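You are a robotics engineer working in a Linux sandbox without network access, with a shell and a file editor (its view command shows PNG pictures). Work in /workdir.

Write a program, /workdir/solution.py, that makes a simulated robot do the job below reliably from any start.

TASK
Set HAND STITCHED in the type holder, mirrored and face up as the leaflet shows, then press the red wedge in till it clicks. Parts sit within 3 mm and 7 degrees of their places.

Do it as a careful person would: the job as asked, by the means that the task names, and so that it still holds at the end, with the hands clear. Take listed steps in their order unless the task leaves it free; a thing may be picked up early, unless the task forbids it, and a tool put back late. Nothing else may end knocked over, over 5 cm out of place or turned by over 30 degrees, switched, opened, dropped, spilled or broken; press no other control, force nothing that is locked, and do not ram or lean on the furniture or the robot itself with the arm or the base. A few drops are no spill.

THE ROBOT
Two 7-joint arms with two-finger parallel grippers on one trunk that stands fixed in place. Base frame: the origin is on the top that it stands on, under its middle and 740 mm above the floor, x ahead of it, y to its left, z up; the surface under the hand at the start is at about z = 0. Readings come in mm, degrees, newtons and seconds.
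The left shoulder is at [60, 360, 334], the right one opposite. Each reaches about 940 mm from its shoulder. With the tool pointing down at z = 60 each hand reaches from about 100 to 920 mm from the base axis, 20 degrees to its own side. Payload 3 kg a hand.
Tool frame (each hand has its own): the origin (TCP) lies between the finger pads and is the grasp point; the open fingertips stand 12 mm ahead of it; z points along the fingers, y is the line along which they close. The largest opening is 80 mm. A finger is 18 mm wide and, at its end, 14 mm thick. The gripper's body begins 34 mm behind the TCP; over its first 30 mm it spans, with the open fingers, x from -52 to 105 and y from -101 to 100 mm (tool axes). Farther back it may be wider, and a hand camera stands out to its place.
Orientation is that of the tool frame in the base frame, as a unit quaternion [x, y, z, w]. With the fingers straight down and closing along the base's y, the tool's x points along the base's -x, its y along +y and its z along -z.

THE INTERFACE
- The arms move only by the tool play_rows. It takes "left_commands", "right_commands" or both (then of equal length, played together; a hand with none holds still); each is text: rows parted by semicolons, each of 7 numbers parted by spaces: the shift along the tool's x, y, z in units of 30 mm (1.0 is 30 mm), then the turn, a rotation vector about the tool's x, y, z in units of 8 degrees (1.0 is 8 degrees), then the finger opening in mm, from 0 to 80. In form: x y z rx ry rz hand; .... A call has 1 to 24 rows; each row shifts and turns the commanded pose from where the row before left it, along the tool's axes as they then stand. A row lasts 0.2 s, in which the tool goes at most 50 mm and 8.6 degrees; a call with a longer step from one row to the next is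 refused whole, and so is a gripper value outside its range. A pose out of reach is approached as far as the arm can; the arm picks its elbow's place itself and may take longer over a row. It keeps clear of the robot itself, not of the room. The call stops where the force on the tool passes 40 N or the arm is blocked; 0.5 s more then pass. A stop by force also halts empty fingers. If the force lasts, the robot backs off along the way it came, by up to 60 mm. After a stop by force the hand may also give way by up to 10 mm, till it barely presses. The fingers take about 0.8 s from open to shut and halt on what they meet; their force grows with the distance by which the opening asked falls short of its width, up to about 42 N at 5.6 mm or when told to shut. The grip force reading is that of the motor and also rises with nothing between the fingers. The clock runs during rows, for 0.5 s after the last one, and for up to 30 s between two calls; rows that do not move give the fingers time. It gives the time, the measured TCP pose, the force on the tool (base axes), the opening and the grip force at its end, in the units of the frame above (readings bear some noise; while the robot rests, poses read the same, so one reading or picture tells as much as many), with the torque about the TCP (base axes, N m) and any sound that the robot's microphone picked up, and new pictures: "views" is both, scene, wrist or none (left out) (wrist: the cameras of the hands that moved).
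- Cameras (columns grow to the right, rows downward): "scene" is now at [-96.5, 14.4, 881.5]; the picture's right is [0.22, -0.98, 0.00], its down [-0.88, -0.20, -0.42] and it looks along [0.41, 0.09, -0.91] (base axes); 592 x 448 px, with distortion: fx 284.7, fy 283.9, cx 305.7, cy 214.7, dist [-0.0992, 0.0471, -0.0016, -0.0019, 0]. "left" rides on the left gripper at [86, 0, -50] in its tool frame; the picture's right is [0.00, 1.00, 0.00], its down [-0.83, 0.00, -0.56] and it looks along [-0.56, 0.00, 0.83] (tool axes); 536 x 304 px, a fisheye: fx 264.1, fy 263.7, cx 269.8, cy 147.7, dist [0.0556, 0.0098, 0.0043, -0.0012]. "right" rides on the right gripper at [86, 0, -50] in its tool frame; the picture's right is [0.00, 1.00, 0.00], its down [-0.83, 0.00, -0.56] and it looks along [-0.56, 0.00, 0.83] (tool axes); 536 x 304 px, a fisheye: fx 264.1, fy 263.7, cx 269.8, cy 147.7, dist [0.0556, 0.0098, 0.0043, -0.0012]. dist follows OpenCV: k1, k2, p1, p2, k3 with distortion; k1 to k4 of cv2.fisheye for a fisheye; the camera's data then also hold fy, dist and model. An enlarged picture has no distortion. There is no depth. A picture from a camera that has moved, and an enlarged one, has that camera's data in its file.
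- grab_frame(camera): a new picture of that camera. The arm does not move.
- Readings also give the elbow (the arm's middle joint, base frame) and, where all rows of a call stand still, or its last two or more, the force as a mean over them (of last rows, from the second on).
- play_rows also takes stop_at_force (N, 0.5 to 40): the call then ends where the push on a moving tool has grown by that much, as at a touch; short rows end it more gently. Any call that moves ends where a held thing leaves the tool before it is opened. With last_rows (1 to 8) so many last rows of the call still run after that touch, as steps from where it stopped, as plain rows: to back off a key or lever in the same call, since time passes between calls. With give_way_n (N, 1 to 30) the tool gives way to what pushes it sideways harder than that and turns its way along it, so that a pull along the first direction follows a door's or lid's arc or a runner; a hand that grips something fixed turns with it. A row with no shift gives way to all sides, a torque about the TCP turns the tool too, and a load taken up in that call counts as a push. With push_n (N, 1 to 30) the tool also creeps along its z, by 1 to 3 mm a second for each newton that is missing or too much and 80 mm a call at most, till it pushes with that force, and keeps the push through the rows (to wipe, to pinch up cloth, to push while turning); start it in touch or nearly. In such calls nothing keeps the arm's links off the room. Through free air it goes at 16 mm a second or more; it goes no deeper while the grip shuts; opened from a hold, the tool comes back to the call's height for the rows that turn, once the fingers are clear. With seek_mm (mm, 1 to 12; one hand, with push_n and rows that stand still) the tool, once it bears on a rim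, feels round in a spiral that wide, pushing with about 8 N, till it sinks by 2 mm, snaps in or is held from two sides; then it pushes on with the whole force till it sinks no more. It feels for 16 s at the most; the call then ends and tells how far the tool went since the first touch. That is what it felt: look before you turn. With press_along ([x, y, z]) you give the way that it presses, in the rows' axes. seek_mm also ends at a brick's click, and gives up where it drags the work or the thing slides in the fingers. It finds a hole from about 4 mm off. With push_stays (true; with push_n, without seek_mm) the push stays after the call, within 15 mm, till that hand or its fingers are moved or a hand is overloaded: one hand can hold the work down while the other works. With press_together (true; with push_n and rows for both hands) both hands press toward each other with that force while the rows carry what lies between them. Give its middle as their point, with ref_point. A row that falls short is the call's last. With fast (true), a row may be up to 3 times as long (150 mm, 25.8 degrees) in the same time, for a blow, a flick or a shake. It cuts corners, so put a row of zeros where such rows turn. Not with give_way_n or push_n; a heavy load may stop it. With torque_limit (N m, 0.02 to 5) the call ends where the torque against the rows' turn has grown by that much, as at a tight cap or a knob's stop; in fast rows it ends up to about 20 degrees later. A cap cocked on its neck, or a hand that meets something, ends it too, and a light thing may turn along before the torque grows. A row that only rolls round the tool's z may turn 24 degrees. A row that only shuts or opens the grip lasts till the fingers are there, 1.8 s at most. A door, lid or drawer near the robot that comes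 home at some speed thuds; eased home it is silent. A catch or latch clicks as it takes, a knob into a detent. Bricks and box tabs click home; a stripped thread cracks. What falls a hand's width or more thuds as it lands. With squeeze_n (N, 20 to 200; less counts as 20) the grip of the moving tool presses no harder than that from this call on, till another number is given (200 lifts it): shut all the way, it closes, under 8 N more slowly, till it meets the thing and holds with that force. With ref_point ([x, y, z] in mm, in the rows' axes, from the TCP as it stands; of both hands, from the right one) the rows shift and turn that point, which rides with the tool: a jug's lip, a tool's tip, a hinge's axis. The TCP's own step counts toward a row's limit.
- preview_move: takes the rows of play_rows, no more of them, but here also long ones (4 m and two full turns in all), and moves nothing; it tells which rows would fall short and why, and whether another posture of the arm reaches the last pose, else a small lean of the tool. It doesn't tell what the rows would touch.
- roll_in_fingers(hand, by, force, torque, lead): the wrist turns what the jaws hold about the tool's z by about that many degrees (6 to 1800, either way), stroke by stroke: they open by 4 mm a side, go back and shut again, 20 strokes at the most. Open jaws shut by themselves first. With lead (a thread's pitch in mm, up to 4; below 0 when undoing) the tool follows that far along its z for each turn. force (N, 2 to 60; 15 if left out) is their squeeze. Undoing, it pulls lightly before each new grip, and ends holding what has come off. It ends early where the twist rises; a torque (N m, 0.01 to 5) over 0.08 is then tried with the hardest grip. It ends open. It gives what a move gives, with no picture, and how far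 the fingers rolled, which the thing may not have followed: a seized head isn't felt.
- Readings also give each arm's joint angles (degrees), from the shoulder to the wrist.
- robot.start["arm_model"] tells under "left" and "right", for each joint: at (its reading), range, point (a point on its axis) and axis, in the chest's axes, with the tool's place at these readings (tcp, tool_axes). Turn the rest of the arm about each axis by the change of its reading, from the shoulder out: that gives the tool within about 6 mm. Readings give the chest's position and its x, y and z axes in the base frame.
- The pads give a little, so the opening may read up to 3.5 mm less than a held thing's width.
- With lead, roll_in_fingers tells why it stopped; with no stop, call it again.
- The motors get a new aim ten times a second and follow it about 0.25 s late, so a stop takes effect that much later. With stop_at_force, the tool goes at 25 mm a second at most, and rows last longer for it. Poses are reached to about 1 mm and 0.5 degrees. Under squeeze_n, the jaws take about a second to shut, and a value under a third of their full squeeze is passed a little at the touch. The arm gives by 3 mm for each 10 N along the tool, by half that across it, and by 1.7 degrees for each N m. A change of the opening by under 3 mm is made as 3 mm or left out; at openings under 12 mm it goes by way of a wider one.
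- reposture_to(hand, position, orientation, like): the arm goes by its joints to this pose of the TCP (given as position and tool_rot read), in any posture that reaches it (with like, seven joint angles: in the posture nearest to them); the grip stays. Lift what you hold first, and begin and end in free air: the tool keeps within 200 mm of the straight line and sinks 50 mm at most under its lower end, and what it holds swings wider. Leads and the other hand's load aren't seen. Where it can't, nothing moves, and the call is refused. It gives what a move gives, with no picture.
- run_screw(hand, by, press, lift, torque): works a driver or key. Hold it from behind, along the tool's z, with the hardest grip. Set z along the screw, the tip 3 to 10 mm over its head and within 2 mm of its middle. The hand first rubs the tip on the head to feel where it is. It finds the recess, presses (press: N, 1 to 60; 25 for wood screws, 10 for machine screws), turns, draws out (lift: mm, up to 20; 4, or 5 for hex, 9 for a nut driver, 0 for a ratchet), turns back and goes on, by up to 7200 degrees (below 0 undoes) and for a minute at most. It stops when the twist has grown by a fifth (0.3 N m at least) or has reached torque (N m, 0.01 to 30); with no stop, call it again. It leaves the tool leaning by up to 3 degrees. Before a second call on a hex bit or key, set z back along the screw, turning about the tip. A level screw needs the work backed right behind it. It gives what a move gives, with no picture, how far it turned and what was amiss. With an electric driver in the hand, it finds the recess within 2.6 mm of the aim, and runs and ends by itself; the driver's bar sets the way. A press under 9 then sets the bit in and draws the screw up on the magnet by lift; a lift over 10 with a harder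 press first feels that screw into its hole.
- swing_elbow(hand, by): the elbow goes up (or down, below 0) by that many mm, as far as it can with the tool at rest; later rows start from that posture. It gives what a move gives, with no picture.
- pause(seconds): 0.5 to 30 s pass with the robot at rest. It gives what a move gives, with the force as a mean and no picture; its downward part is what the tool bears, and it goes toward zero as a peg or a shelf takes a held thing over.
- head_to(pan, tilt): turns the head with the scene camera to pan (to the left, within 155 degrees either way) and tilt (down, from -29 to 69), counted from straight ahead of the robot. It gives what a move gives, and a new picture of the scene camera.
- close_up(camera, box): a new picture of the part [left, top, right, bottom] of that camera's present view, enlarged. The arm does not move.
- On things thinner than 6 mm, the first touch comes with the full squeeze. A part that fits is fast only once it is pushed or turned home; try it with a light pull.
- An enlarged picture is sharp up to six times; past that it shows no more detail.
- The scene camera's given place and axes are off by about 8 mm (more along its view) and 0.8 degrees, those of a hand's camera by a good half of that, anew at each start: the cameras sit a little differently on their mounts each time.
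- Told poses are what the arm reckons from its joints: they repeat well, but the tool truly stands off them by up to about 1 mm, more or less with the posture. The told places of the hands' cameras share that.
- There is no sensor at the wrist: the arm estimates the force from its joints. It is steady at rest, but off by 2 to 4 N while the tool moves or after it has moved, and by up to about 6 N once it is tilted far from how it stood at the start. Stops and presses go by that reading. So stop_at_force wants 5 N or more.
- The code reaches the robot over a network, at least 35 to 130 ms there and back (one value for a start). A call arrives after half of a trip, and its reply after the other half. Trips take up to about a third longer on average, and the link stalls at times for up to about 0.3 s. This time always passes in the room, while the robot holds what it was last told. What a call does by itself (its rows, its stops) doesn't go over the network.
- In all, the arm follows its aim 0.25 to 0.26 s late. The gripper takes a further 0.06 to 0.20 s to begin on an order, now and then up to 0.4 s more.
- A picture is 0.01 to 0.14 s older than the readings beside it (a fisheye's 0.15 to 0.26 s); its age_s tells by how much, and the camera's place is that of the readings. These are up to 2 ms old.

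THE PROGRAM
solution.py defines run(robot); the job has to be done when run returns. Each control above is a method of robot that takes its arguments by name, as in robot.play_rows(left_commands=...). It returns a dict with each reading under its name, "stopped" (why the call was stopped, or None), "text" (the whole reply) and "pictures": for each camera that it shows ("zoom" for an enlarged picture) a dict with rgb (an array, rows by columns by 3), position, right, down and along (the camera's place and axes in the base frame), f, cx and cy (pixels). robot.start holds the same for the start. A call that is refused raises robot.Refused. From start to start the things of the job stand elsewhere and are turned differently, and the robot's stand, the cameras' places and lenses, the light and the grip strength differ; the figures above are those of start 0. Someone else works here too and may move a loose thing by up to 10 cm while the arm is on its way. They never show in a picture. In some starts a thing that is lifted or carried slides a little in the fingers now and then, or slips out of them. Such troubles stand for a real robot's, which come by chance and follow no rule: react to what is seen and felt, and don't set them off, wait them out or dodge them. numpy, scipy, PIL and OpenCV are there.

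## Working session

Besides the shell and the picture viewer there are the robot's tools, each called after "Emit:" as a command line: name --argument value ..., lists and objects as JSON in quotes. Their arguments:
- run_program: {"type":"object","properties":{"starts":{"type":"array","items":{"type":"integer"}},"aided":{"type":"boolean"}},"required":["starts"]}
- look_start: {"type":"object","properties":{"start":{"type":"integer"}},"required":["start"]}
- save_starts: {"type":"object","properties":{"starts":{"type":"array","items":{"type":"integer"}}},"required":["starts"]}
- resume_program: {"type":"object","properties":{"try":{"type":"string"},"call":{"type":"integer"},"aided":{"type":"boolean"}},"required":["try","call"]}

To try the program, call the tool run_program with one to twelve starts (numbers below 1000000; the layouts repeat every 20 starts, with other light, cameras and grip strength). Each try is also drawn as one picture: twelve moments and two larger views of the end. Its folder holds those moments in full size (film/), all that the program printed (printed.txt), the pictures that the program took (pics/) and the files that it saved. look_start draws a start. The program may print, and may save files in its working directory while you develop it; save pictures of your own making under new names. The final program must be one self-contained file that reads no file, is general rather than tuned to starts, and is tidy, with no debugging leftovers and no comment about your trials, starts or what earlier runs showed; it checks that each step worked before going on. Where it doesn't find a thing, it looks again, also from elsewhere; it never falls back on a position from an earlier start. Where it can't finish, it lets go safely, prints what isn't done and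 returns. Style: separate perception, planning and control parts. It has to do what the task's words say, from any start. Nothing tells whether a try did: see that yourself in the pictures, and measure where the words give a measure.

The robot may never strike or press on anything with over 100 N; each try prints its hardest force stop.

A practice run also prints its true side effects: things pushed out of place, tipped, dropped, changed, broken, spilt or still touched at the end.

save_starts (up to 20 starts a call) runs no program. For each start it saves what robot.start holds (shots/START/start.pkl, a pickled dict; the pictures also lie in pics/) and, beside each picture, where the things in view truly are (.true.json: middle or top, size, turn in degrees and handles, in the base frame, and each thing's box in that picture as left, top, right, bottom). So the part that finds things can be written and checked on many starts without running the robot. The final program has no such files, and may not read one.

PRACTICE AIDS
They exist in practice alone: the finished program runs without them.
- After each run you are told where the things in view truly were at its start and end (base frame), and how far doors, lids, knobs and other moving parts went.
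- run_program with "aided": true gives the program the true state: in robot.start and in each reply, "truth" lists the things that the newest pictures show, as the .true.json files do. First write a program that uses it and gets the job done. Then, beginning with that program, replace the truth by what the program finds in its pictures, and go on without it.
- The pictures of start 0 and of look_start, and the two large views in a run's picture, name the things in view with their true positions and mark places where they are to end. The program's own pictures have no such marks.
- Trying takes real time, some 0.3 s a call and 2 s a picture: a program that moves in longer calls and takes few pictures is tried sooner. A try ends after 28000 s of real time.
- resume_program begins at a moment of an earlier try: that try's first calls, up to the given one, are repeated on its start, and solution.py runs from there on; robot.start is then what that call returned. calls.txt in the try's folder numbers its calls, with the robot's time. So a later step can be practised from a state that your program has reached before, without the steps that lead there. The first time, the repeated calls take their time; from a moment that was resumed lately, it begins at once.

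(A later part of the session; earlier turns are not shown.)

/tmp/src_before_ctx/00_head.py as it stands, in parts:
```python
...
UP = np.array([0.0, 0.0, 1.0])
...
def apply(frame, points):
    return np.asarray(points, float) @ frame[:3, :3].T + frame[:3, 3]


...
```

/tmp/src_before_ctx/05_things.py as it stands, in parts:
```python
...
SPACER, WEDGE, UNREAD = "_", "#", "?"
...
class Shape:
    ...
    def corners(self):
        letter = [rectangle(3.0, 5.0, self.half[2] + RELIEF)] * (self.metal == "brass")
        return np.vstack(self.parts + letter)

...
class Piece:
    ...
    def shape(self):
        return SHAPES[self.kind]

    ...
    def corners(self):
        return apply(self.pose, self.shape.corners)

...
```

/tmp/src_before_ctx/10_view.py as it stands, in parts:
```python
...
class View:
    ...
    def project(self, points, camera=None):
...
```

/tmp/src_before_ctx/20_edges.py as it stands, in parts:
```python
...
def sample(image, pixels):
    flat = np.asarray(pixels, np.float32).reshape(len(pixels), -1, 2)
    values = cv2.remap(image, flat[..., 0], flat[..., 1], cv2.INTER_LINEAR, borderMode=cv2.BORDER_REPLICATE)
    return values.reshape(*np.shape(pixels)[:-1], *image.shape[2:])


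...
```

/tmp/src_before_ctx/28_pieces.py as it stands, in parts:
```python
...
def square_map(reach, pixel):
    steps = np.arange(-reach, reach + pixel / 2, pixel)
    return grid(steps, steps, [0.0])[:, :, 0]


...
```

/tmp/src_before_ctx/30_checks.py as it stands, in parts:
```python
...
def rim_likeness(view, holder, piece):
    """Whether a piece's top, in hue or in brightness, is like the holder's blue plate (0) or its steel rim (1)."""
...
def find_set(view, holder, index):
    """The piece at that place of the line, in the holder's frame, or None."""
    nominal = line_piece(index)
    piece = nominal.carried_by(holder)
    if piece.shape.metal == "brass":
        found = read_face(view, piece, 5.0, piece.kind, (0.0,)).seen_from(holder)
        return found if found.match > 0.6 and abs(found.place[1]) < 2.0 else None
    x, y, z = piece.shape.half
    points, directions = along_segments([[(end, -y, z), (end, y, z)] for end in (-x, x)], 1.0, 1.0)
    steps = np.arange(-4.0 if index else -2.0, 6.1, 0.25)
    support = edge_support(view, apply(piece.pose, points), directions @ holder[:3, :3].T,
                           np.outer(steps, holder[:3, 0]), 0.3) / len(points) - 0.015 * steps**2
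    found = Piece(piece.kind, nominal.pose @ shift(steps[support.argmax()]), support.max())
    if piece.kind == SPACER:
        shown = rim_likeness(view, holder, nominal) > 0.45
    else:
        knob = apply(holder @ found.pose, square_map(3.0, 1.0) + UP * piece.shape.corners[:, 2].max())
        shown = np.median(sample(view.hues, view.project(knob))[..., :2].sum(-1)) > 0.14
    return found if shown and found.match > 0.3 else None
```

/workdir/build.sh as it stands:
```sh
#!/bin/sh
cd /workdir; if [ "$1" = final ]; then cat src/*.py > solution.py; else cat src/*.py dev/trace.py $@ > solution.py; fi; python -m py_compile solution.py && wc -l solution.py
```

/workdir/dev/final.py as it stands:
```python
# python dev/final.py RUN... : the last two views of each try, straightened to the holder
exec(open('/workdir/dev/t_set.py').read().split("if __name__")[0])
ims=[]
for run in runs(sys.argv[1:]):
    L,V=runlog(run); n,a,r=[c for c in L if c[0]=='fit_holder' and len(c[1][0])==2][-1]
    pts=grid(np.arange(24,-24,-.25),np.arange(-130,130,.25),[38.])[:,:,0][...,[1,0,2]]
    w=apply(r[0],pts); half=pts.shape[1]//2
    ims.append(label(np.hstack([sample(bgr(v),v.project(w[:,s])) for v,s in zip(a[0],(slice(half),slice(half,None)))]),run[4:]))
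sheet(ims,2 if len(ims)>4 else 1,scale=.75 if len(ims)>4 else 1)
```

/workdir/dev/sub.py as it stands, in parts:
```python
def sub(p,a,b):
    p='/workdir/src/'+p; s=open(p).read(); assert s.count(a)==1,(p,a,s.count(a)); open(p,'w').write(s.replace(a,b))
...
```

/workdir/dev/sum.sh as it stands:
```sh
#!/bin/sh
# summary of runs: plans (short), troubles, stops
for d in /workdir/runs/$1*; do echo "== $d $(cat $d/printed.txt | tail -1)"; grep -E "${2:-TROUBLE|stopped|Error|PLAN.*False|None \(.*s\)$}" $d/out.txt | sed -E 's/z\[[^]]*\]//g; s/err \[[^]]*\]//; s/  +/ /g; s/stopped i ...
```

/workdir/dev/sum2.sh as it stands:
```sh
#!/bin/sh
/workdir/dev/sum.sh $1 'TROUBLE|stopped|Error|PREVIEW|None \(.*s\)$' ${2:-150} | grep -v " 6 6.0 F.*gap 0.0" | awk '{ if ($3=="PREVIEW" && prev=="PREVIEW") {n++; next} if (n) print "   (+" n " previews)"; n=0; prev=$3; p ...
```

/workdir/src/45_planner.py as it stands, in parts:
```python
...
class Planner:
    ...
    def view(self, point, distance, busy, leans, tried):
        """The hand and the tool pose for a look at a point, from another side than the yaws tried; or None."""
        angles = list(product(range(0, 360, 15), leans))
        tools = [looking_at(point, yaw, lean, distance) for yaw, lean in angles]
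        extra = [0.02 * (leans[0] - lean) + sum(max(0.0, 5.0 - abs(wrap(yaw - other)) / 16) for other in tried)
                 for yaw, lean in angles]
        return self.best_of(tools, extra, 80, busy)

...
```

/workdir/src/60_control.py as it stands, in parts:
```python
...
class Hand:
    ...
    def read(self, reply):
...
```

View /workdir/v.png

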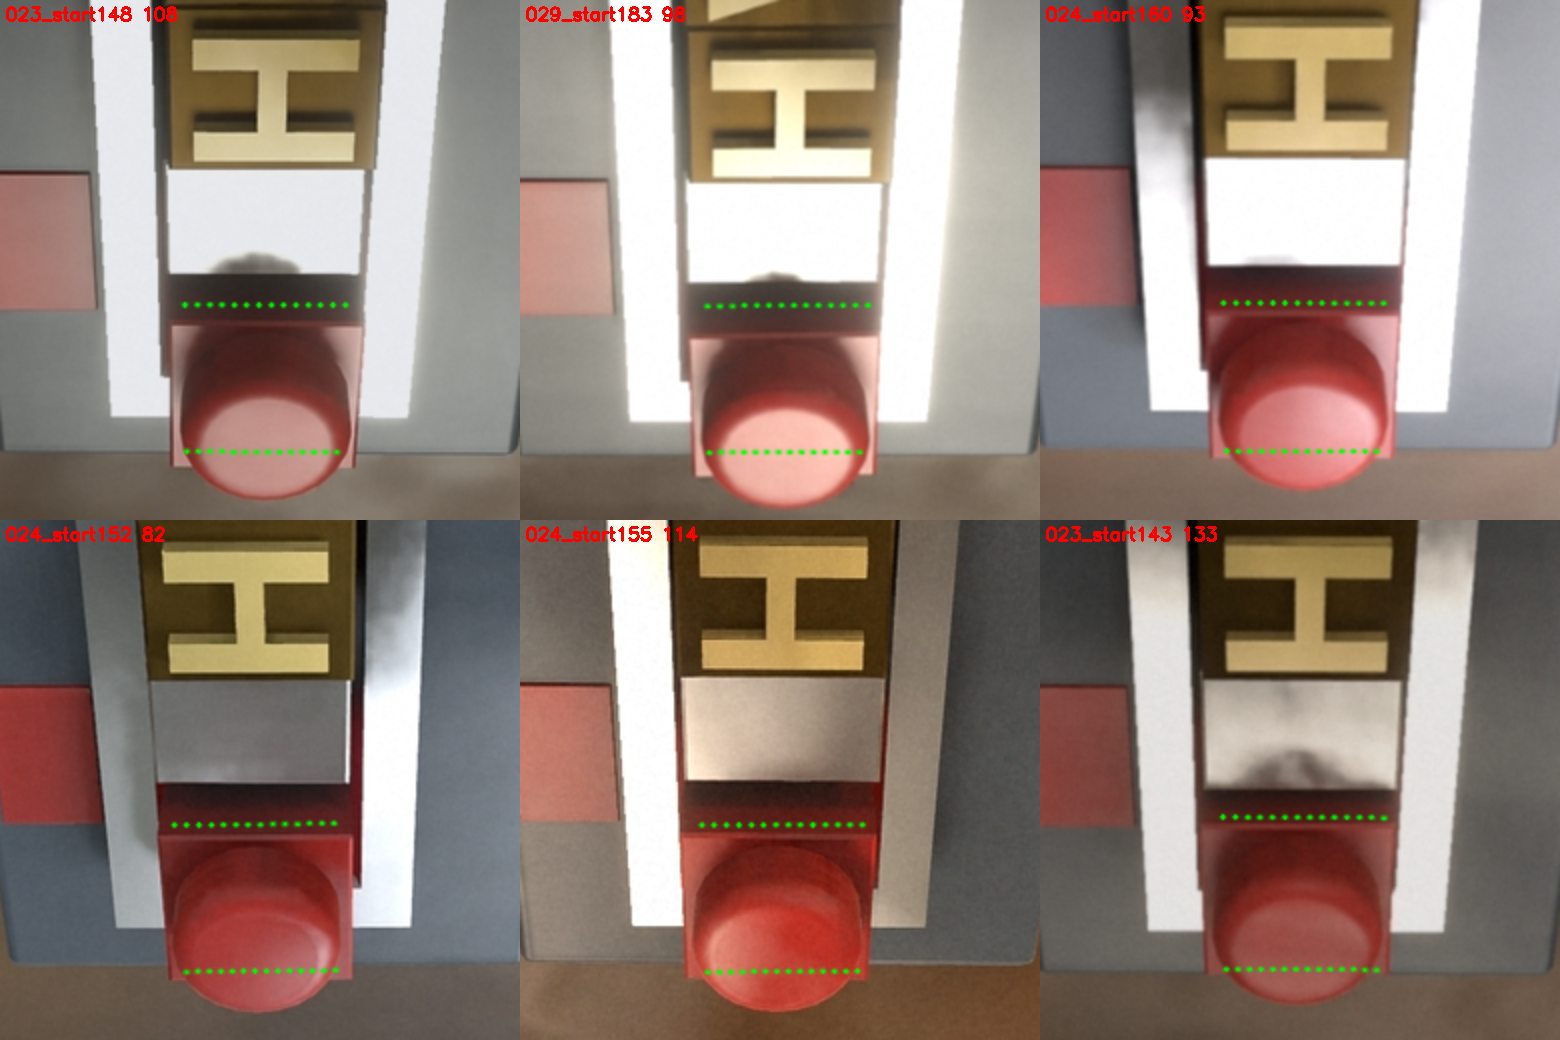

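```bash
cd /workdir && python - <<'EOF'
exec(open('dev/sub.py').read())
sub('src/30_checks.py','''    if piece.kind == SPACER:
        shown = rim_likeness(view, holder, nominal) > 0.45
    else:
        knob = apply(holder @ found.pose, square_map(3.0, 1.0) + UP * piece.shape.corners[:, 2].max())
        shown = np.median(sample(view.hues, view.project(knob))[..., :2].sum(-1)) > 0.14
    return found if shown and found.match > 0.3 else None
''','''    if piece.kind == SPACER:
        return found if found.match > 0.3 and rim_likeness(view, holder, nominal) > 0.45 else None
    knob = apply(holder @ found.pose, square_map(3.0, 1.0) + UP * piece.shape.corners[:, 2].max())
    redness = np.median(sample(view.hues, view.project(knob))[..., :2].sum(-1))
    return found if found.match > 0.15 and redness > 0.2 else None  # the knob hides most of one edge
''')
EOF
cat dev/sub.py; ./build.sh
```

```text
def sub(p,a,b):
    p='/workdir/src/'+p; s=open(p).read(); assert s.count(a)==1,(p,a,s.count(a)); open(p,'w').write(s.replace(a,b))
def between(p,a,b,new):
    p='/workdir/src/'+p; s=open(p).read(); assert s.count(a)==1,(p,a,s.count(a)); i=s.index(a); j=s.index(b,i+1) if b else len(s); open(p,'w').write(s[:i]+new+s[j:])
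2197 solution.pyTraceback (most recent call last):
  File "<stdin>", line 2, in <module>
  File "<string>", line 2, in sub
FileNotFoundError: [Errno 2] No such file or directory: '/workdir/src/src/30_checks.py'
```

```bash
cd /workdir && python - <<'EOF'
exec(open('dev/sub.py').read())
sub('30_checks.py','''    if piece.kind == SPACER:
        shown = rim_likeness(view, holder, nominal) > 0.45
    else:
        knob = apply(holder @ found.pose, square_map(3.0, 1.0) + UP * piece.shape.corners[:, 2].max())
        shown = np.median(sample(view.hues, view.project(knob))[..., :2].sum(-1)) > 0.14
    return found if shown and found.match > 0.3 else None
''','''    if piece.kind == SPACER:
        return found if found.match > 0.3 and rim_likeness(view, holder, nominal) > 0.45 else None
    knob = apply(holder @ found.pose, square_map(3.0, 1.0) + UP * piece.shape.corners[:, 2].max())
    redness = np.median(sample(view.hues, view.project(knob))[..., :2].sum(-1))
    return found if found.match > 0.15 and redness > 0.14 else None  # the knob hides most of one edge
''')
EOF
./build.sh; tail -8 src/30_checks.py
```

```text
2196 solution.py
    found = Piece(piece.kind, nominal.pose @ shift(steps[support.argmax()]), support.max())
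    if piece.kind == SPACER:
        return found if found.match > 0.3 and rim_likeness(view, holder, nominal) > 0.45 else None
    knob = apply(holder @ found.pose, square_map(3.0, 1.0) + UP * piece.shape.corners[:, 2].max())
    redness = np.median(sample(view.hues, view.project(knob))[..., :2].sum(-1))
    return found if found.match > 0.15 and redness > 0.14 else None  # the knob hides most of one edge
```

Emit:
run_program --starts '[220,221,222,223,224,225,226,227,228,229]' --aided false

```text
start 220: the program ran to its end; ended at 673 s after 437 calls; force stops 0; side effects: none; picture: runs/031_start220/film.png
truly, at the start (base frame, mm): type holder middle [320.0, -8.0, 13.0], turned -1.0 degrees; spacer block middle [295.0, -255.0, 15.0], turned -87.0 degrees; letter d type middle [230.0, 363.0, 17.0], turned -84.0 degrees; letter e type middle [345.0, -255.0, 17.0], turned -90.0 degrees; letter h type middle [245.0, -255.0, 17.0], turned 92.0 degrees; letter c type middle [326.0, -219.0, 17.0], turned -61.0 degrees; letter t type middle [295.0, -155.0, 17.0], turned -95.0 degrees; letter i type middle [345.0, -155.0, 17.0], turned -96.0 degrees; letter t type middle [233.0, 313.0, 17.0], turned -86.0 degrees; letter s type middle [245.0, -155.0, 17.0], turned -88.0 degrees; spacer block middle [279.0, 367.0, 15.0], turned -80.0 degrees; letter d type middle [337.0, 271.0, 17.0], turned -82.0 degrees; letter n type middle [237.0, 263.0, 17.0], turned 97.0 degrees; letter a type middle [287.0, 267.0, 17.0], turned -80.0 degrees; letter h type middle [329.0, 370.0, 17.0], turned -80.0 degrees; spacer block middle [333.0, 321.0, 15.0], turned 3.0 degrees
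truly, at the end (base frame, mm): type holder middle [320.0, -8.0, 13.0], turned -1.0 degrees; spacer block middle [218.0, -7.0, 26.0], turned 179.0 degrees; letter d type middle [349.0, -9.0, 28.0], turned -1.0 degrees; letter e type middle [245.0, -7.0, 28.0], turned -1.0 degrees; letter h type middle [259.0, -7.0, 28.0], turned -1.0 degrees; letter c type middle [273.0, -8.0, 28.0], turned -1.0 degrees; letter t type middle [287.0, -8.0, 28.0], turned -1.0 degrees; letter i type middle [298.0, -8.0, 28.0], turned 179.0 degrees; letter t type middle [310.0, -8.0, 28.0], turned -1.0 degrees; letter s type middle [324.0, -8.0, 28.0], turned -1.0 degrees; spacer block middle [336.0, -8.0, 26.0], turned -1.0 degrees; letter d type middle [231.0, -7.0, 28.0], turned -1.0 degrees; letter n type middle [363.0, -9.0, 28.0], turned 179.0 degrees; letter a type middle [377.0, -9.0, 28.0], turned -1.0 degrees; letter h type middle [391.0, -9.0, 28.0], turned -1.0 degrees; spacer block middle [403.0, -9.0, 26.0], turned -1.0 degrees
The line is set and the wedge has clicked in.

start 221: the program ran to its end; ended at 1516 s after 948 calls; force stops 0; side effects: none; picture: runs/031_start221/film.png
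truly, at the start (base frame, mm): type holder middle [309.0, 96.0, 13.0], turned 161.0 degrees; letter d type middle [233.0, 434.0, 17.0], turned -89.0 degrees; letter t type middle [233.0, 384.0, 17.0], turned -91.0 degrees; spacer block middle [283.0, 434.0, 15.0], turned -85.0 degrees; letter d type middle [333.0, 334.0, 17.0], turned -87.0 degrees; letter n type middle [233.0, 334.0, 17.0], turned 92.0 degrees; letter a type middle [283.0, 334.0, 17.0], turned -85.0 degrees; letter h type middle [333.0, 434.0, 17.0], turned -85.0 degrees; spacer block middle [333.0, 384.0, 15.0], turned -2.0 degrees; type leaflet middle [581.0, 247.0, 133.0], turned -91.0 degrees; letter p type middle [283.0, 384.0, 17.0], turned -95.0 degrees; first type case middle [283.0, 384.0, 5.0], turned -90.0 degrees; blue t-shirt middle [303.0, 686.0, 34.0], its own corners (two of the hem, then the upper outer ends) [[191.0, 720.0, 9.0], [298.0, 628.0, 6.0], [312.0, 643.0, 18.0], [264.0, 761.0, 5.0]], the middle of its top edge [366.0, 657.0, 9.0], 19% lying open; shallow basket middle [295.0, 678.0, 35.0], turned -90.0 degrees; second type case middle [294.0, -104.0, 5.0], turned -90.0 degrees
truly, at the end (base frame, mm): type holder middle [309.0, 96.0, 13.0], turned 161.0 degrees; spacer block middle [405.0, 63.0, 26.0], turned -19.0 degrees; letter d type middle [282.0, 106.0, 28.0], turned 161.0 degrees; letter e type middle [380.0, 72.0, 28.0], turned 161.0 degrees; letter h type middle [367.0, 76.0, 28.0], turned 161.0 degrees; letter c type middle [354.0, 81.0, 28.0], turned 161.0 degrees; letter t type middle [340.0, 85.0, 28.0], turned 161.0 degrees; letter i type middle [330.0, 89.0, 28.0], turned 161.0 degrees; letter t type middle [319.0, 93.0, 28.0], turned 161.0 degrees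; letter s type middle [306.0, 98.0, 28.0], turned 161.0 degrees; spacer block middle [230.0, 124.0, 26.0], turned 161.0 degrees; letter d type middle [393.0, 67.0, 28.0], turned 161.0 degrees; letter n type middle [269.0, 110.0, 28.0], turned 161.0 degrees; letter a type middle [256.0, 115.0, 28.0], turned 161.0 degrees; letter h type middle [242.0, 120.0, 28.0], turned -19.0 degrees; spacer block middle [294.0, 102.0, 26.0], turned -19.0 degrees
The line is set and the wedge has clicked in.

start 222: the program ran to its end; ended at 730 s after 479 calls; force stops 0; side effects: none; picture: runs/031_start222/film.png
truly, at the start (base frame, mm): type holder middle [278.0, 81.0, 13.0], turned -174.0 degrees; spacer block middle [295.0, -268.0, 15.0], turned -86.0 degrees; letter e type middle [345.0, -267.0, 17.0], turned -89.0 degrees; letter h type middle [245.0, -269.0, 17.0], turned 93.0 degrees; letter c type middle [344.0, -217.0, 17.0], turned -84.0 degrees; letter t type middle [292.0, -168.0, 17.0], turned -94.0 degrees; letter i type middle [349.0, -186.0, 17.0], turned -122.0 degrees; letter s type middle [242.0, -169.0, 17.0], turned -86.0 degrees; spacer block middle [292.0, 337.0, 15.0], turned -93.0 degrees; letter d type middle [327.0, 231.0, 17.0], turned -95.0 degrees; letter a type middle [277.0, 239.0, 17.0], turned -93.0 degrees; letter h type middle [342.0, 330.0, 17.0], turned -93.0 degrees; spacer block middle [334.0, 280.0, 15.0], turned -10.0 degrees; locking wedge middle [244.0, -219.0, 19.0], turned 86.0 degrees; type leaflet middle [584.0, 30.0, 133.0], turned -97.0 degrees; letter l type middle [294.0, -218.0, 17.0], turned -85.0 degrees
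truly, at the end (base frame, mm): type holder middle [278.0, 81.0, 13.0], turned -174.0 degrees; spacer block middle [195.0, 72.0, 26.0], turned -174.0 degrees; letter d type middle [250.0, 78.0, 28.0], turned -173.0 degrees; letter e type middle [353.0, 89.0, 28.0], turned -174.0 degrees; letter h type middle [208.0, 73.0, 28.0], turned -173.0 degrees; letter c type middle [325.0, 86.0, 28.0], turned -174.0 degrees; letter t type middle [312.0, 85.0, 28.0], turned -174.0 degrees; letter i type middle [300.0, 84.0, 28.0], turned -174.0 degrees; letter t type middle [289.0, 82.0, 28.0], turned -174.0 degrees; letter s type middle [275.0, 80.0, 28.0], turned -174.0 degrees; spacer block middle [262.0, 79.0, 26.0], turned 6.0 degrees; letter d type middle [367.0, 91.0, 28.0], turned -174.0 degrees; letter n type middle [236.0, 76.0, 28.0], turned -173.0 degrees; letter a type middle [222.0, 75.0, 28.0], turned -173.0 degrees; letter h type middle [339.0, 88.0, 28.0], turned 6.0 degrees; spacer block middle [380.0, 92.0, 26.0], turned 6.0 degrees
The line is set and the wedge has clicked in.

start 223: the program ran to its end; ended at 661 s after 442 calls; force stops 0; side effects: none; picture: runs/031_start223/film.png
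truly, at the start (base frame, mm): type holder middle [316.0, 93.0, 13.0], turned 6.0 degrees; spacer block middle [297.0, -269.0, 15.0], turned -80.0 degrees; letter d type middle [255.0, 378.0, 17.0], turned -88.0 degrees; letter e type middle [366.0, -273.0, 17.0], turned 168.0 degrees; letter h type middle [247.0, -276.0, 17.0], turned 100.0 degrees; letter c type middle [321.0, -219.0, 17.0], turned 163.0 degrees; letter t type middle [283.0, -170.0, 17.0], turned -87.0 degrees; letter i type middle [254.0, -194.0, 17.0], turned -6.0 degrees; letter t type middle [255.0, 328.0, 17.0], turned -90.0 degrees; letter s type middle [363.0, -240.0, 17.0], turned -23.0 degrees; spacer block middle [305.0, 377.0, 15.0], turned -84.0 degrees; letter d type middle [354.0, 277.0, 17.0], turned -86.0 degrees; letter n type middle [254.0, 278.0, 17.0], turned 93.0 degrees; letter a type middle [304.0, 277.0, 17.0], turned -84.0 degrees; letter h type middle [355.0, 377.0, 17.0], turned -84.0 degrees; spacer block middle [355.0, 327.0, 15.0], turned -1.0 degrees
truly, at the end (base frame, mm): type holder middle [316.0, 93.0, 13.0], turned 6.0 degrees; spacer block middle [332.0, 94.0, 26.0], turned -175.0 degrees; letter d type middle [345.0, 95.0, 28.0], turned 5.0 degrees; letter e type middle [241.0, 85.0, 28.0], turned 5.0 degrees; letter h type middle [386.0, 99.0, 28.0], turned -175.0 degrees; letter c type middle [269.0, 88.0, 28.0], turned 5.0 degrees; letter t type middle [283.0, 89.0, 28.0], turned 5.0 degrees; letter i type middle [294.0, 91.0, 28.0], turned 5.0 degrees; letter t type middle [306.0, 92.0, 28.0], turned 5.0 degrees; letter s type middle [320.0, 93.0, 28.0], turned 5.0 degrees; spacer block middle [215.0, 83.0, 26.0], turned 6.0 degrees; letter d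 type middle [227.0, 84.0, 28.0], turned 5.0 degrees; letter n type middle [358.0, 97.0, 28.0], turned -175.0 degrees; letter a type middle [372.0, 98.0, 28.0], turned 5.0 degrees; letter h type middle [255.0, 87.0, 28.0], turned 5.0 degrees; spacer block middle [399.0, 100.0, 26.0], turned 5.0 degrees
The line is set and the wedge has clicked in.

start 224: the program ran to its end; ended at 619 s after 415 calls; force stops 0; side effects: none; picture: runs/031_start224/film.png
truly, at the start (base frame, mm): type holder middle [301.0, 115.0, 13.0], turned 147.0 degrees; spacer block middle [296.0, -226.0, 15.0], turned -63.0 degrees; letter d type middle [246.0, 403.0, 17.0], turned -85.0 degrees; letter e type middle [339.0, -212.0, 17.0], turned -93.0 degrees; letter h type middle [264.0, -198.0, 17.0], turned 79.0 degrees; letter c type middle [354.0, -176.0, 17.0], turned 173.0 degrees; letter t type middle [294.0, -110.0, 17.0], turned -98.0 degrees; letter i type middle [366.0, -135.0, 17.0], turned -108.0 degrees; letter t type middle [249.0, 353.0, 17.0], turned -87.0 degrees; letter s type middle [244.0, -108.0, 17.0], turned -91.0 degrees; spacer block middle [296.0, 406.0, 15.0], turned -81.0 degrees; letter d type middle [352.0, 309.0, 17.0], turned -83.0 degrees; letter n type middle [252.0, 303.0, 17.0], turned 96.0 degrees; letter a type middle [302.0, 306.0, 17.0], turned -81.0 degrees; letter h type middle [346.0, 409.0, 17.0], turned -81.0 degrees; spacer block middle [349.0, 359.0, 15.0], turned 2.0 degrees
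truly, at the end (base frame, mm): type holder middle [301.0, 115.0, 13.0], turned 147.0 degrees; spacer block middle [287.0, 124.0, 26.0], turned 147.0 degrees; letter d type middle [277.0, 131.0, 28.0], turned 147.0 degrees; letter e type middle [364.0, 74.0, 28.0], turned 147.0 degrees; letter h type middle [352.0, 82.0, 28.0], turned 147.0 degrees; letter c type middle [341.0, 89.0, 28.0], turned 147.0 degrees; letter t type middle [329.0, 97.0, 28.0], turned 147.0 degrees; letter i type middle [319.0, 103.0, 28.0], turned -33.0 degrees; letter t type middle [310.0, 110.0, 28.0], turned 147.0 degrees; letter s type middle [298.0, 117.0, 28.0], turned 147.0 degrees; spacer block middle [231.0, 161.0, 26.0], turned 147.0 degrees; letter d type middle [376.0, 66.0, 28.0], turned 147.0 degrees; letter n type middle [265.0, 138.0, 28.0], turned 147.0 degrees; letter a type middle [254.0, 146.0, 28.0], turned 147.0 degrees; letter h type middle [242.0, 154.0, 28.0], turned -33.0 degrees; spacer block middle [386.0, 59.0, 26.0], turned -33.0 degrees
The line is set and the wedge has clicked in.

start 225: the program ran to its end; ended at 831 s after 546 calls; force stops 0; side effects: none; picture: runs/031_start225/film.png
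truly, at the start (base frame, mm): type holder middle [261.0, 127.0, 13.0], turned -60.0 degrees; spacer block middle [295.0, -205.0, 15.0], turned -87.0 degrees; letter d type middle [260.0, 409.0, 17.0], turned -89.0 degrees; letter e type middle [369.0, -227.0, 17.0], turned -20.0 degrees; letter h type middle [245.0, -205.0, 17.0], turned 92.0 degrees; letter c type middle [342.0, -171.0, 17.0], turned -59.0 degrees; letter t type middle [293.0, -121.0, 17.0], turned 39.0 degrees; letter i type middle [345.0, -105.0, 17.0], turned -96.0 degrees; letter t type middle [259.0, 359.0, 17.0], turned -91.0 degrees; letter s type middle [245.0, -105.0, 17.0], turned -88.0 degrees; spacer block middle [310.0, 408.0, 15.0], turned -85.0 degrees; letter d type middle [358.0, 308.0, 17.0], turned -87.0 degrees; letter n type middle [258.0, 309.0, 17.0], turned 92.0 degrees; letter a type middle [308.0, 308.0, 17.0], turned -85.0 degrees; letter h type middle [360.0, 408.0, 17.0], turned -85.0 degrees; spacer block middle [359.0, 358.0, 15.0], turned -2.0 degrees
truly, at the end (base frame, mm): type holder middle [261.0, 127.0, 13.0], turned -60.0 degrees; spacer block middle [268.0, 113.0, 26.0], turned -60.0 degrees; letter d type middle [275.0, 102.0, 28.0], turned -60.0 degrees; letter e type middle [222.0, 192.0, 28.0], turned -60.0 degrees; letter h type middle [229.0, 180.0, 28.0], turned 120.0 degrees; letter c type middle [237.0, 168.0, 28.0], turned -60.0 degrees; letter t type middle [244.0, 156.0, 28.0], turned -60.0 degrees; letter i type middle [250.0, 146.0, 28.0], turned -60.0 degrees; letter t type middle [255.0, 136.0, 28.0], turned -60.0 degrees; letter s type middle [262.0, 124.0, 28.0], turned -60.0 degrees; spacer block middle [303.0, 56.0, 26.0], turned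 120.0 degrees; letter d type middle [215.0, 204.0, 28.0], turned -60.0 degrees; letter n type middle [282.0, 90.0, 28.0], turned 120.0 degrees; letter a type middle [289.0, 78.0, 28.0], turned -60.0 degrees; letter h type middle [296.0, 66.0, 28.0], turned -60.0 degrees; spacer block middle [209.0, 215.0, 26.0], turned -60.0 degrees
The line is set and the wedge has clicked in.

start 226: the program ran to its end; ended at 532 s after 378 calls; force stops 0; side effects: none; picture: runs/031_start226/film.png
truly, at the start (base frame, mm): type holder middle [255.0, 30.0, 13.0], turned -134.0 degrees; spacer block middle [295.0, -255.0, 15.0], turned -87.0 degrees; letter d type middle [241.0, 362.0, 17.0], turned -83.0 degrees; letter e type middle [357.0, -274.0, 17.0], turned -6.0 degrees; letter h type middle [245.0, -255.0, 17.0], turned 92.0 degrees; letter c type middle [328.0, -190.0, 17.0], turned -40.0 degrees; letter t type middle [295.0, -155.0, 17.0], turned -95.0 degrees; letter i type middle [357.0, -193.0, 17.0], turned 3.0 degrees; letter t type middle [246.0, 313.0, 17.0], turned -85.0 degrees; letter s type middle [245.0, -155.0, 17.0], turned -88.0 degrees; spacer block middle [291.0, 367.0, 15.0], turned -79.0 degrees; letter d type middle [350.0, 273.0, 17.0], turned -81.0 degrees; letter n type middle [251.0, 263.0, 17.0], turned 98.0 degrees; letter a type middle [301.0, 268.0, 17.0], turned -79.0 degrees; letter h type middle [341.0, 372.0, 17.0], turned -79.0 degrees; spacer block middle [346.0, 322.0, 15.0], turned 4.0 degrees
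truly, at the end (base frame, mm): type holder middle [255.0, 30.0, 13.0], turned -134.0 degrees; spacer block middle [326.0, 103.0, 26.0], turned -134.0 degrees; letter d type middle [236.0, 9.0, 28.0], turned -134.0 degrees; letter e type middle [307.0, 84.0, 28.0], turned -134.0 degrees; letter h type middle [298.0, 74.0, 28.0], turned -134.0 degrees; letter c type middle [288.0, 64.0, 28.0], turned -134.0 degrees; letter t type middle [278.0, 54.0, 28.0], turned -134.0 degrees; letter i type middle [270.0, 46.0, 28.0], turned 46.0 degrees; letter t type middle [262.0, 38.0, 28.0], turned -134.0 degrees; letter s type middle [253.0, 27.0, 28.0], turned -134.0 degrees; spacer block middle [244.0, 19.0, 26.0], turned -134.0 degrees; letter d type middle [317.0, 95.0, 28.0], turned -134.0 degrees; letter n type middle [226.0, -1.0, 28.0], turned 46.0 degrees; letter a type middle [216.0, -11.0, 28.0], turned -134.0 degrees; letter h type middle [206.0, -21.0, 28.0], turned -134.0 degrees; spacer block middle [198.0, -30.0, 26.0], turned 46.0 degrees
The line is set and the wedge has clicked in.

start 227: the program ran to its end; ended at 953 s after 610 calls; force stops 0; side effects: none; picture: runs/031_start227/film.png
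truly, at the start (base frame, mm): type holder middle [314.0, 131.0, 13.0], turned 166.0 degrees; spacer block middle [292.0, -256.0, 15.0], turned -94.0 degrees; letter e type middle [342.0, -262.0, 17.0], turned -97.0 degrees; letter h type middle [261.0, -232.0, 17.0], turned -23.0 degrees; letter c type middle [348.0, -212.0, 17.0], turned -92.0 degrees; letter t type middle [304.0, -157.0, 17.0], turned -102.0 degrees; letter i type middle [341.0, -173.0, 17.0], turned 53.0 degrees; spacer block middle [315.0, 364.0, 15.0], turned -89.0 degrees; letter d type middle [356.0, 260.0, 17.0], turned -91.0 degrees; letter a type middle [306.0, 264.0, 17.0], turned -89.0 degrees; letter h type middle [365.0, 360.0, 17.0], turned -89.0 degrees; spacer block middle [360.0, 310.0, 15.0], turned -6.0 degrees; type leaflet middle [584.0, 70.0, 133.0], turned -86.0 degrees; letter l type middle [298.0, -206.0, 17.0], turned -93.0 degrees; letter p type middle [311.0, 314.0, 17.0], turned -99.0 degrees; second type case middle [298.0, -206.0, 5.0], turned -96.0 degrees
truly, at the end (base frame, mm): type holder middle [314.0, 131.0, 13.0], turned 166.0 degrees; spacer block middle [233.0, 150.0, 26.0], turned -14.0 degrees; letter d type middle [287.0, 138.0, 28.0], turned 166.0 degrees; letter e type middle [388.0, 113.0, 28.0], turned 166.0 degrees; letter h type middle [374.0, 117.0, 28.0], turned 166.0 degrees; letter c type middle [360.0, 120.0, 28.0], turned 166.0 degrees; letter t type middle [347.0, 123.0, 28.0], turned 166.0 degrees; letter i type middle [336.0, 126.0, 28.0], turned -14.0 degrees; letter t type middle [324.0, 129.0, 28.0], turned 166.0 degrees; letter s type middle [311.0, 131.0, 28.0], turned 166.0 degrees; spacer block middle [299.0, 135.0, 26.0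], turned 166.0 degrees; letter d type middle [401.0, 110.0, 28.0], turned 166.0 degrees; letter n type middle [273.0, 141.0, 28.0], turned 166.0 degrees; letter a type middle [259.0, 144.0, 28.0], turned 166.0 degrees; letter h type middle [246.0, 147.0, 28.0], turned 166.0 degrees; spacer block middle [413.0, 107.0, 26.0], turned -14.0 degrees
The line is set and the wedge has clicked in.

start 228: the program ran to its end; ended at 901 s after 591 calls; force stops 0; side effects: none; picture: runs/031_start228/film.png
truly, at the start (base frame, mm): type holder middle [297.0, -25.0, 13.0], turned 15.0 degrees; spacer block middle [295.0, -255.0, 15.0], turned -87.0 degrees; letter e type middle [345.0, -255.0, 17.0], turned -90.0 degrees; letter c type middle [366.0, -223.0, 17.0], turned -111.0 degrees; letter t type middle [295.0, -155.0, 17.0], turned -95.0 degrees; letter i type middle [345.0, -155.0, 17.0], turned -96.0 degrees; spacer block middle [290.0, 346.0, 15.0], turned -84.0 degrees; letter d type middle [340.0, 246.0, 17.0], turned -86.0 degrees; letter a type middle [290.0, 246.0, 17.0], turned -84.0 degrees; letter h type middle [340.0, 346.0, 17.0], turned -84.0 degrees; spacer block middle [340.0, 296.0, 15.0], turned -1.0 degrees; type leaflet middle [592.0, 40.0, 133.0], turned -88.0 degrees; letter l type middle [295.0, -205.0, 17.0], turned -86.0 degrees; second type case middle [295.0, -205.0, 5.0], turned -90.0 degrees; polishing cloth middle [268.0, -452.0, 20.0], its own corners [[252.0, -413.0, 1.0], [317.0, -385.0, 31.0], [272.0, -492.0, 29.0], [185.0, -504.0, 1.0]], 21% lying open
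truly, at the end (base frame, mm): type holder middle [297.0, -25.0, 13.0], turned 15.0 degrees; spacer block middle [199.0, -51.0, 26.0], turned -165.0 degrees; letter d type middle [325.0, -18.0, 28.0], turned 15.0 degrees; letter e type middle [224.0, -44.0, 28.0], turned 15.0 degrees; letter h type middle [238.0, -41.0, 28.0], turned 15.0 degrees; letter c type middle [251.0, -37.0, 28.0], turned 15.0 degrees; letter t type middle [265.0, -34.0, 28.0], turned 15.0 degrees; letter i type middle [276.0, -31.0, 28.0], turned -165.0 degrees; letter t type middle [287.0, -28.0, 28.0], turned 15.0 degrees; letter s type middle [301.0, -24.0, 28.0], turned 15.0 degrees; spacer block middle [379.0, -4.0, 26.0], turned -165.0 degrees; letter d type middle [211.0, -48.0, 28.0], turned 15.0 degrees; letter n type middle [338.0, -14.0, 28.0], turned 15.0 degrees; letter a type middle [352.0, -11.0, 28.0], turned 15.0 degrees; letter h type middle [366.0, -7.0, 28.0], turned -165.0 degrees; spacer block middle [313.0, -21.0, 26.0], turned -165.0 degrees
The line is set and the wedge has clicked in.

start 229: the program ran to its end; ended at 755 s after 495 calls; force stops 0; side effects: none; picture: runs/031_start229/film.png
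truly, at the start (base frame, mm): type holder middle [339.0, 65.0, 13.0], turned -153.0 degrees; spacer block middle [295.0, -255.0, 15.0], turned -87.0 degrees; letter d type middle [237.0, 332.0, 17.0], turned -85.0 degrees; letter e type middle [345.0, -255.0, 17.0], turned -90.0 degrees; letter h type middle [245.0, -255.0, 17.0], turned 92.0 degrees; letter c type middle [329.0, -206.0, 17.0], turned -139.0 degrees; letter t type middle [295.0, -155.0, 17.0], turned -95.0 degrees; letter i type middle [345.0, -155.0, 17.0], turned -96.0 degrees; letter t type middle [239.0, 282.0, 17.0], turned -88.0 degrees; letter s type middle [245.0, -155.0, 17.0], turned -88.0 degrees; spacer block middle [287.0, 335.0, 15.0], turned -81.0 degrees; letter d type middle [342.0, 237.0, 17.0], turned -83.0 degrees; letter n type middle [242.0, 232.0, 17.0], turned 96.0 degrees; letter a type middle [292.0, 235.0, 17.0], turned -81.0 degrees; letter h type middle [337.0, 337.0, 17.0], turned -81.0 degrees; spacer block middle [339.0, 287.0, 15.0], turned 2.0 degrees
truly, at the end (base frame, mm): type holder middle [339.0, 65.0, 13.0], turned -153.0 degrees; spacer block middle [430.0, 112.0, 26.0], turned -153.0 degrees; letter d type middle [314.0, 52.0, 28.0], turned -153.0 degrees; letter e type middle [406.0, 100.0, 28.0], turned -153.0 degrees; letter h type middle [394.0, 93.0, 28.0], turned -153.0 degrees; letter c type middle [381.0, 87.0, 28.0], turned -153.0 degrees; letter t type middle [369.0, 81.0, 28.0], turned -153.0 degrees; letter i type middle [359.0, 75.0, 28.0], turned -153.0 degrees; letter t type middle [348.0, 70.0, 28.0], turned -153.0 degrees; letter s type middle [336.0, 64.0, 28.0], turned -153.0 degrees; spacer block middle [325.0, 58.0, 26.0],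 turned -153.0 degrees; letter d type middle [419.0, 106.0, 28.0], turned -153.0 degrees; letter n type middle [301.0, 46.0, 28.0], turned 27.0 degrees; letter a type middle [289.0, 39.0, 28.0], turned -153.0 degrees; letter h type middle [276.0, 33.0, 28.0], turned -153.0 degrees; spacer block middle [265.0, 27.0, 26.0], turned -153.0 degrees
The line is set and the wedge has clicked in.
```

```bash
cd /workdir; dev/sum2.sh 031 2>&1 | cut -c1-190 | head -120; python dev/final.py 031
```

```text
== 031_start220 The line is set and the wedge has clicked in.
 98.1 #66 find_again v17 <D [338. 271.1 15.8] h-81.5 m0.91> => None (0.0s)
 98.1 #66 TROUBLE the type D is not where it was
== 031_start221 The line is set and the wedge has clicked in.
 276.3 #178 TROUBLE a piece slipped out of the fingers
 401.4 #252 PREVIEW right hand (row 1: the arm is stretched; short by 1.0 mm and 7.0 degrees; another posture o
   (+23 previews)
 401.4 #275 TROUBLE the right arm finds no way
 604.2 #408 PREVIEW fall short: row 2, 3, 4, 5, 6, 7, 8 (row 2: joint 7 at its end (1 is at the shoulder); short by 1.0 mm and 9.0 degrees; another po
 604.2 #408 TROUBLE the left arm finds no way
 604.2 #409 PREVIEW fall short: row 2, 3, 4, 5, 6, 7, 8 (row 2: joint 7 at its end (1 is at the shoulder); short by 1.0 mm and 9.0 degrees; another po
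 604.2 #409 TROUBLE the left arm finds no way
 635.8 #432 locate (v91, v92, v93) brass [205.7 131.7 34. ] => None (4.6s)
 654.3 #442 locate (v94, v95, v96) brass [226.5 124.6 34. ] => None (4.7s)
 672.9 #452 locate (v97, v98, v99) brass [247.3 117.4 34. ] => None (4.9s)
 691.8 #462 locate (v100, v101, v102) brass [268.1 110.2 34. ] => None (4.8s)
 710.7 #472 locate (v103, v104, v105) brass [288.9 103. 34. ] => None (4.8s)
 729.6 #482 locate (v106, v107, v108) brass [309.7 95.9 34. ] => None (4.4s)
 748.3 #492 locate (v109, v110, v111) brass [330.4 88.7 34. ] => None (3.9s)
 766.1 #502 locate (v112, v113, v114) brass [351.2 81.5 34. ] => None (3.8s)
 783.9 #512 locate (v115, v116, v117) brass [372. 74.3 34. ] => None (3.8s)
 801.7 #522 locate (v118, v119, v120) brass [392.8 67.2 34. ] => None (3.6s)
 819.5 #532 locate (v121, v122, v123) brass [413.6 60. 34. ] => None (4.1s)
 864.5 #557 TROUBLE a piece slipped out of the fingers
1340.2 #842 PREVIEW right hand (row 1: the arm is stretched; short by 0.0 mm and 5.0 degrees; another posture of the arm re
   (+2 previews)
1419.2 #886 move left [[ 257.4 -139.7 29.2] h-178.0 l-35.0] 6 6.0 F [ 2.5 -1.2 2. ] gap 15.4 q [ 19 48 42 116 -2 46 -122] STOP 9 (left hand): guard
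== 031_start222 The line is set and the wedge has clicked in.
 396.9 #261 find_again v60 <D [409.3 178.9 10.8] h-125.0 m0.78> => None (0.0s)
 396.9 #261 TROUBLE the type D is not where it was
== 031_start223 The line is set and the wedge has clicked in.
 520.3 #342 move left [[330. -60. 21.] h-141.1 l-0.0] 6 6.0 F [0.2 1.3 1. ] gap 13.3 q [ 54 28 2 135 -3 17 -82] STOP 9 (left hand): guard
== 031_start224 The line is set and the wedge has clicked in.
== 031_start225 The line is set and the wedge has clicked in.
 346.6 #238 find_again v56 <_ [ 294.5 -204.7 14.9] h92.7 m0.93> => None (0.0s)
 346.6 #238 TROUBLE a spacer is not where it was
 768.0 #497 move right [[ 416.5 -303.4 23.9] h152.3 l-35.0] 6 6.0 F [ 2.8 2.1 -2. ] gap 14.9 q [ 49 34 -43 137 47 62 -186] STOP 9 (right hand): guard
== 031_start226 The line is set and the wedge has clicked in.
 176.8 #122 move left [[283.1 58.8 40. ] h-134.0 l-0.4] 6 12.0 F [-0.7 0.4 2.7] gap 15.0 q [ 27 16 18 157 -34 9 -56] STOP 12 (left hand): guard
 244.4 #170 move right [[250. 160. 21.1] h155.3 l-0.0] 6 6.0 F [-1. -0.9 -0.7] gap 13.0 q [ 49 35 18 123 -25 25 -68] STOP 9 (right hand): guard
== 031_start227 The line is set and the wedge has clicked in.
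 413.8 #278 TROUBLE a piece slipped out of the fingers
 514.5 #337 move left [[317.7 -3.2 24.3] h157.2 l-35.0] 6 6.0 F [-1.2 -0.9 3.3] gap 15.3 q [ 45 32 4 122 15 58 -165] STOP 9 (left hand): guard
 544.4 #355 TROUBLE a piece slipped out of the fingers
 617.0 #402 TROUBLE a piece slipped out of the fingers
 769.9 #490 move left [[277.9 -2.7 24. ] h160.9 l-35.0] 6 6.0 F [ 0.1 -1.7 3.4] gap 15.3 q [ 7 40 43 129 -12 52 -140] STOP 9 (left hand): guard
 887.7 #564 move left [[370. -60. 21.3] h-102.7 l-0.0] 6 6.0 F [ 0.1 -0.8 0.3] gap 15.3 q [ 53 30 0 130 0 19 -49] STOP 9 (left hand): guard
== 031_start228 The line is set and the wedge has clicked in.
== 031_start229 The line is set and the wedge has clicked in.
 399.3 #261 find_again v60 <D [229.6 121.2 10.8] h-114.8 m0.81> => None (0.0s)
 399.3 #261 TROUBLE the type D is not where it was
```

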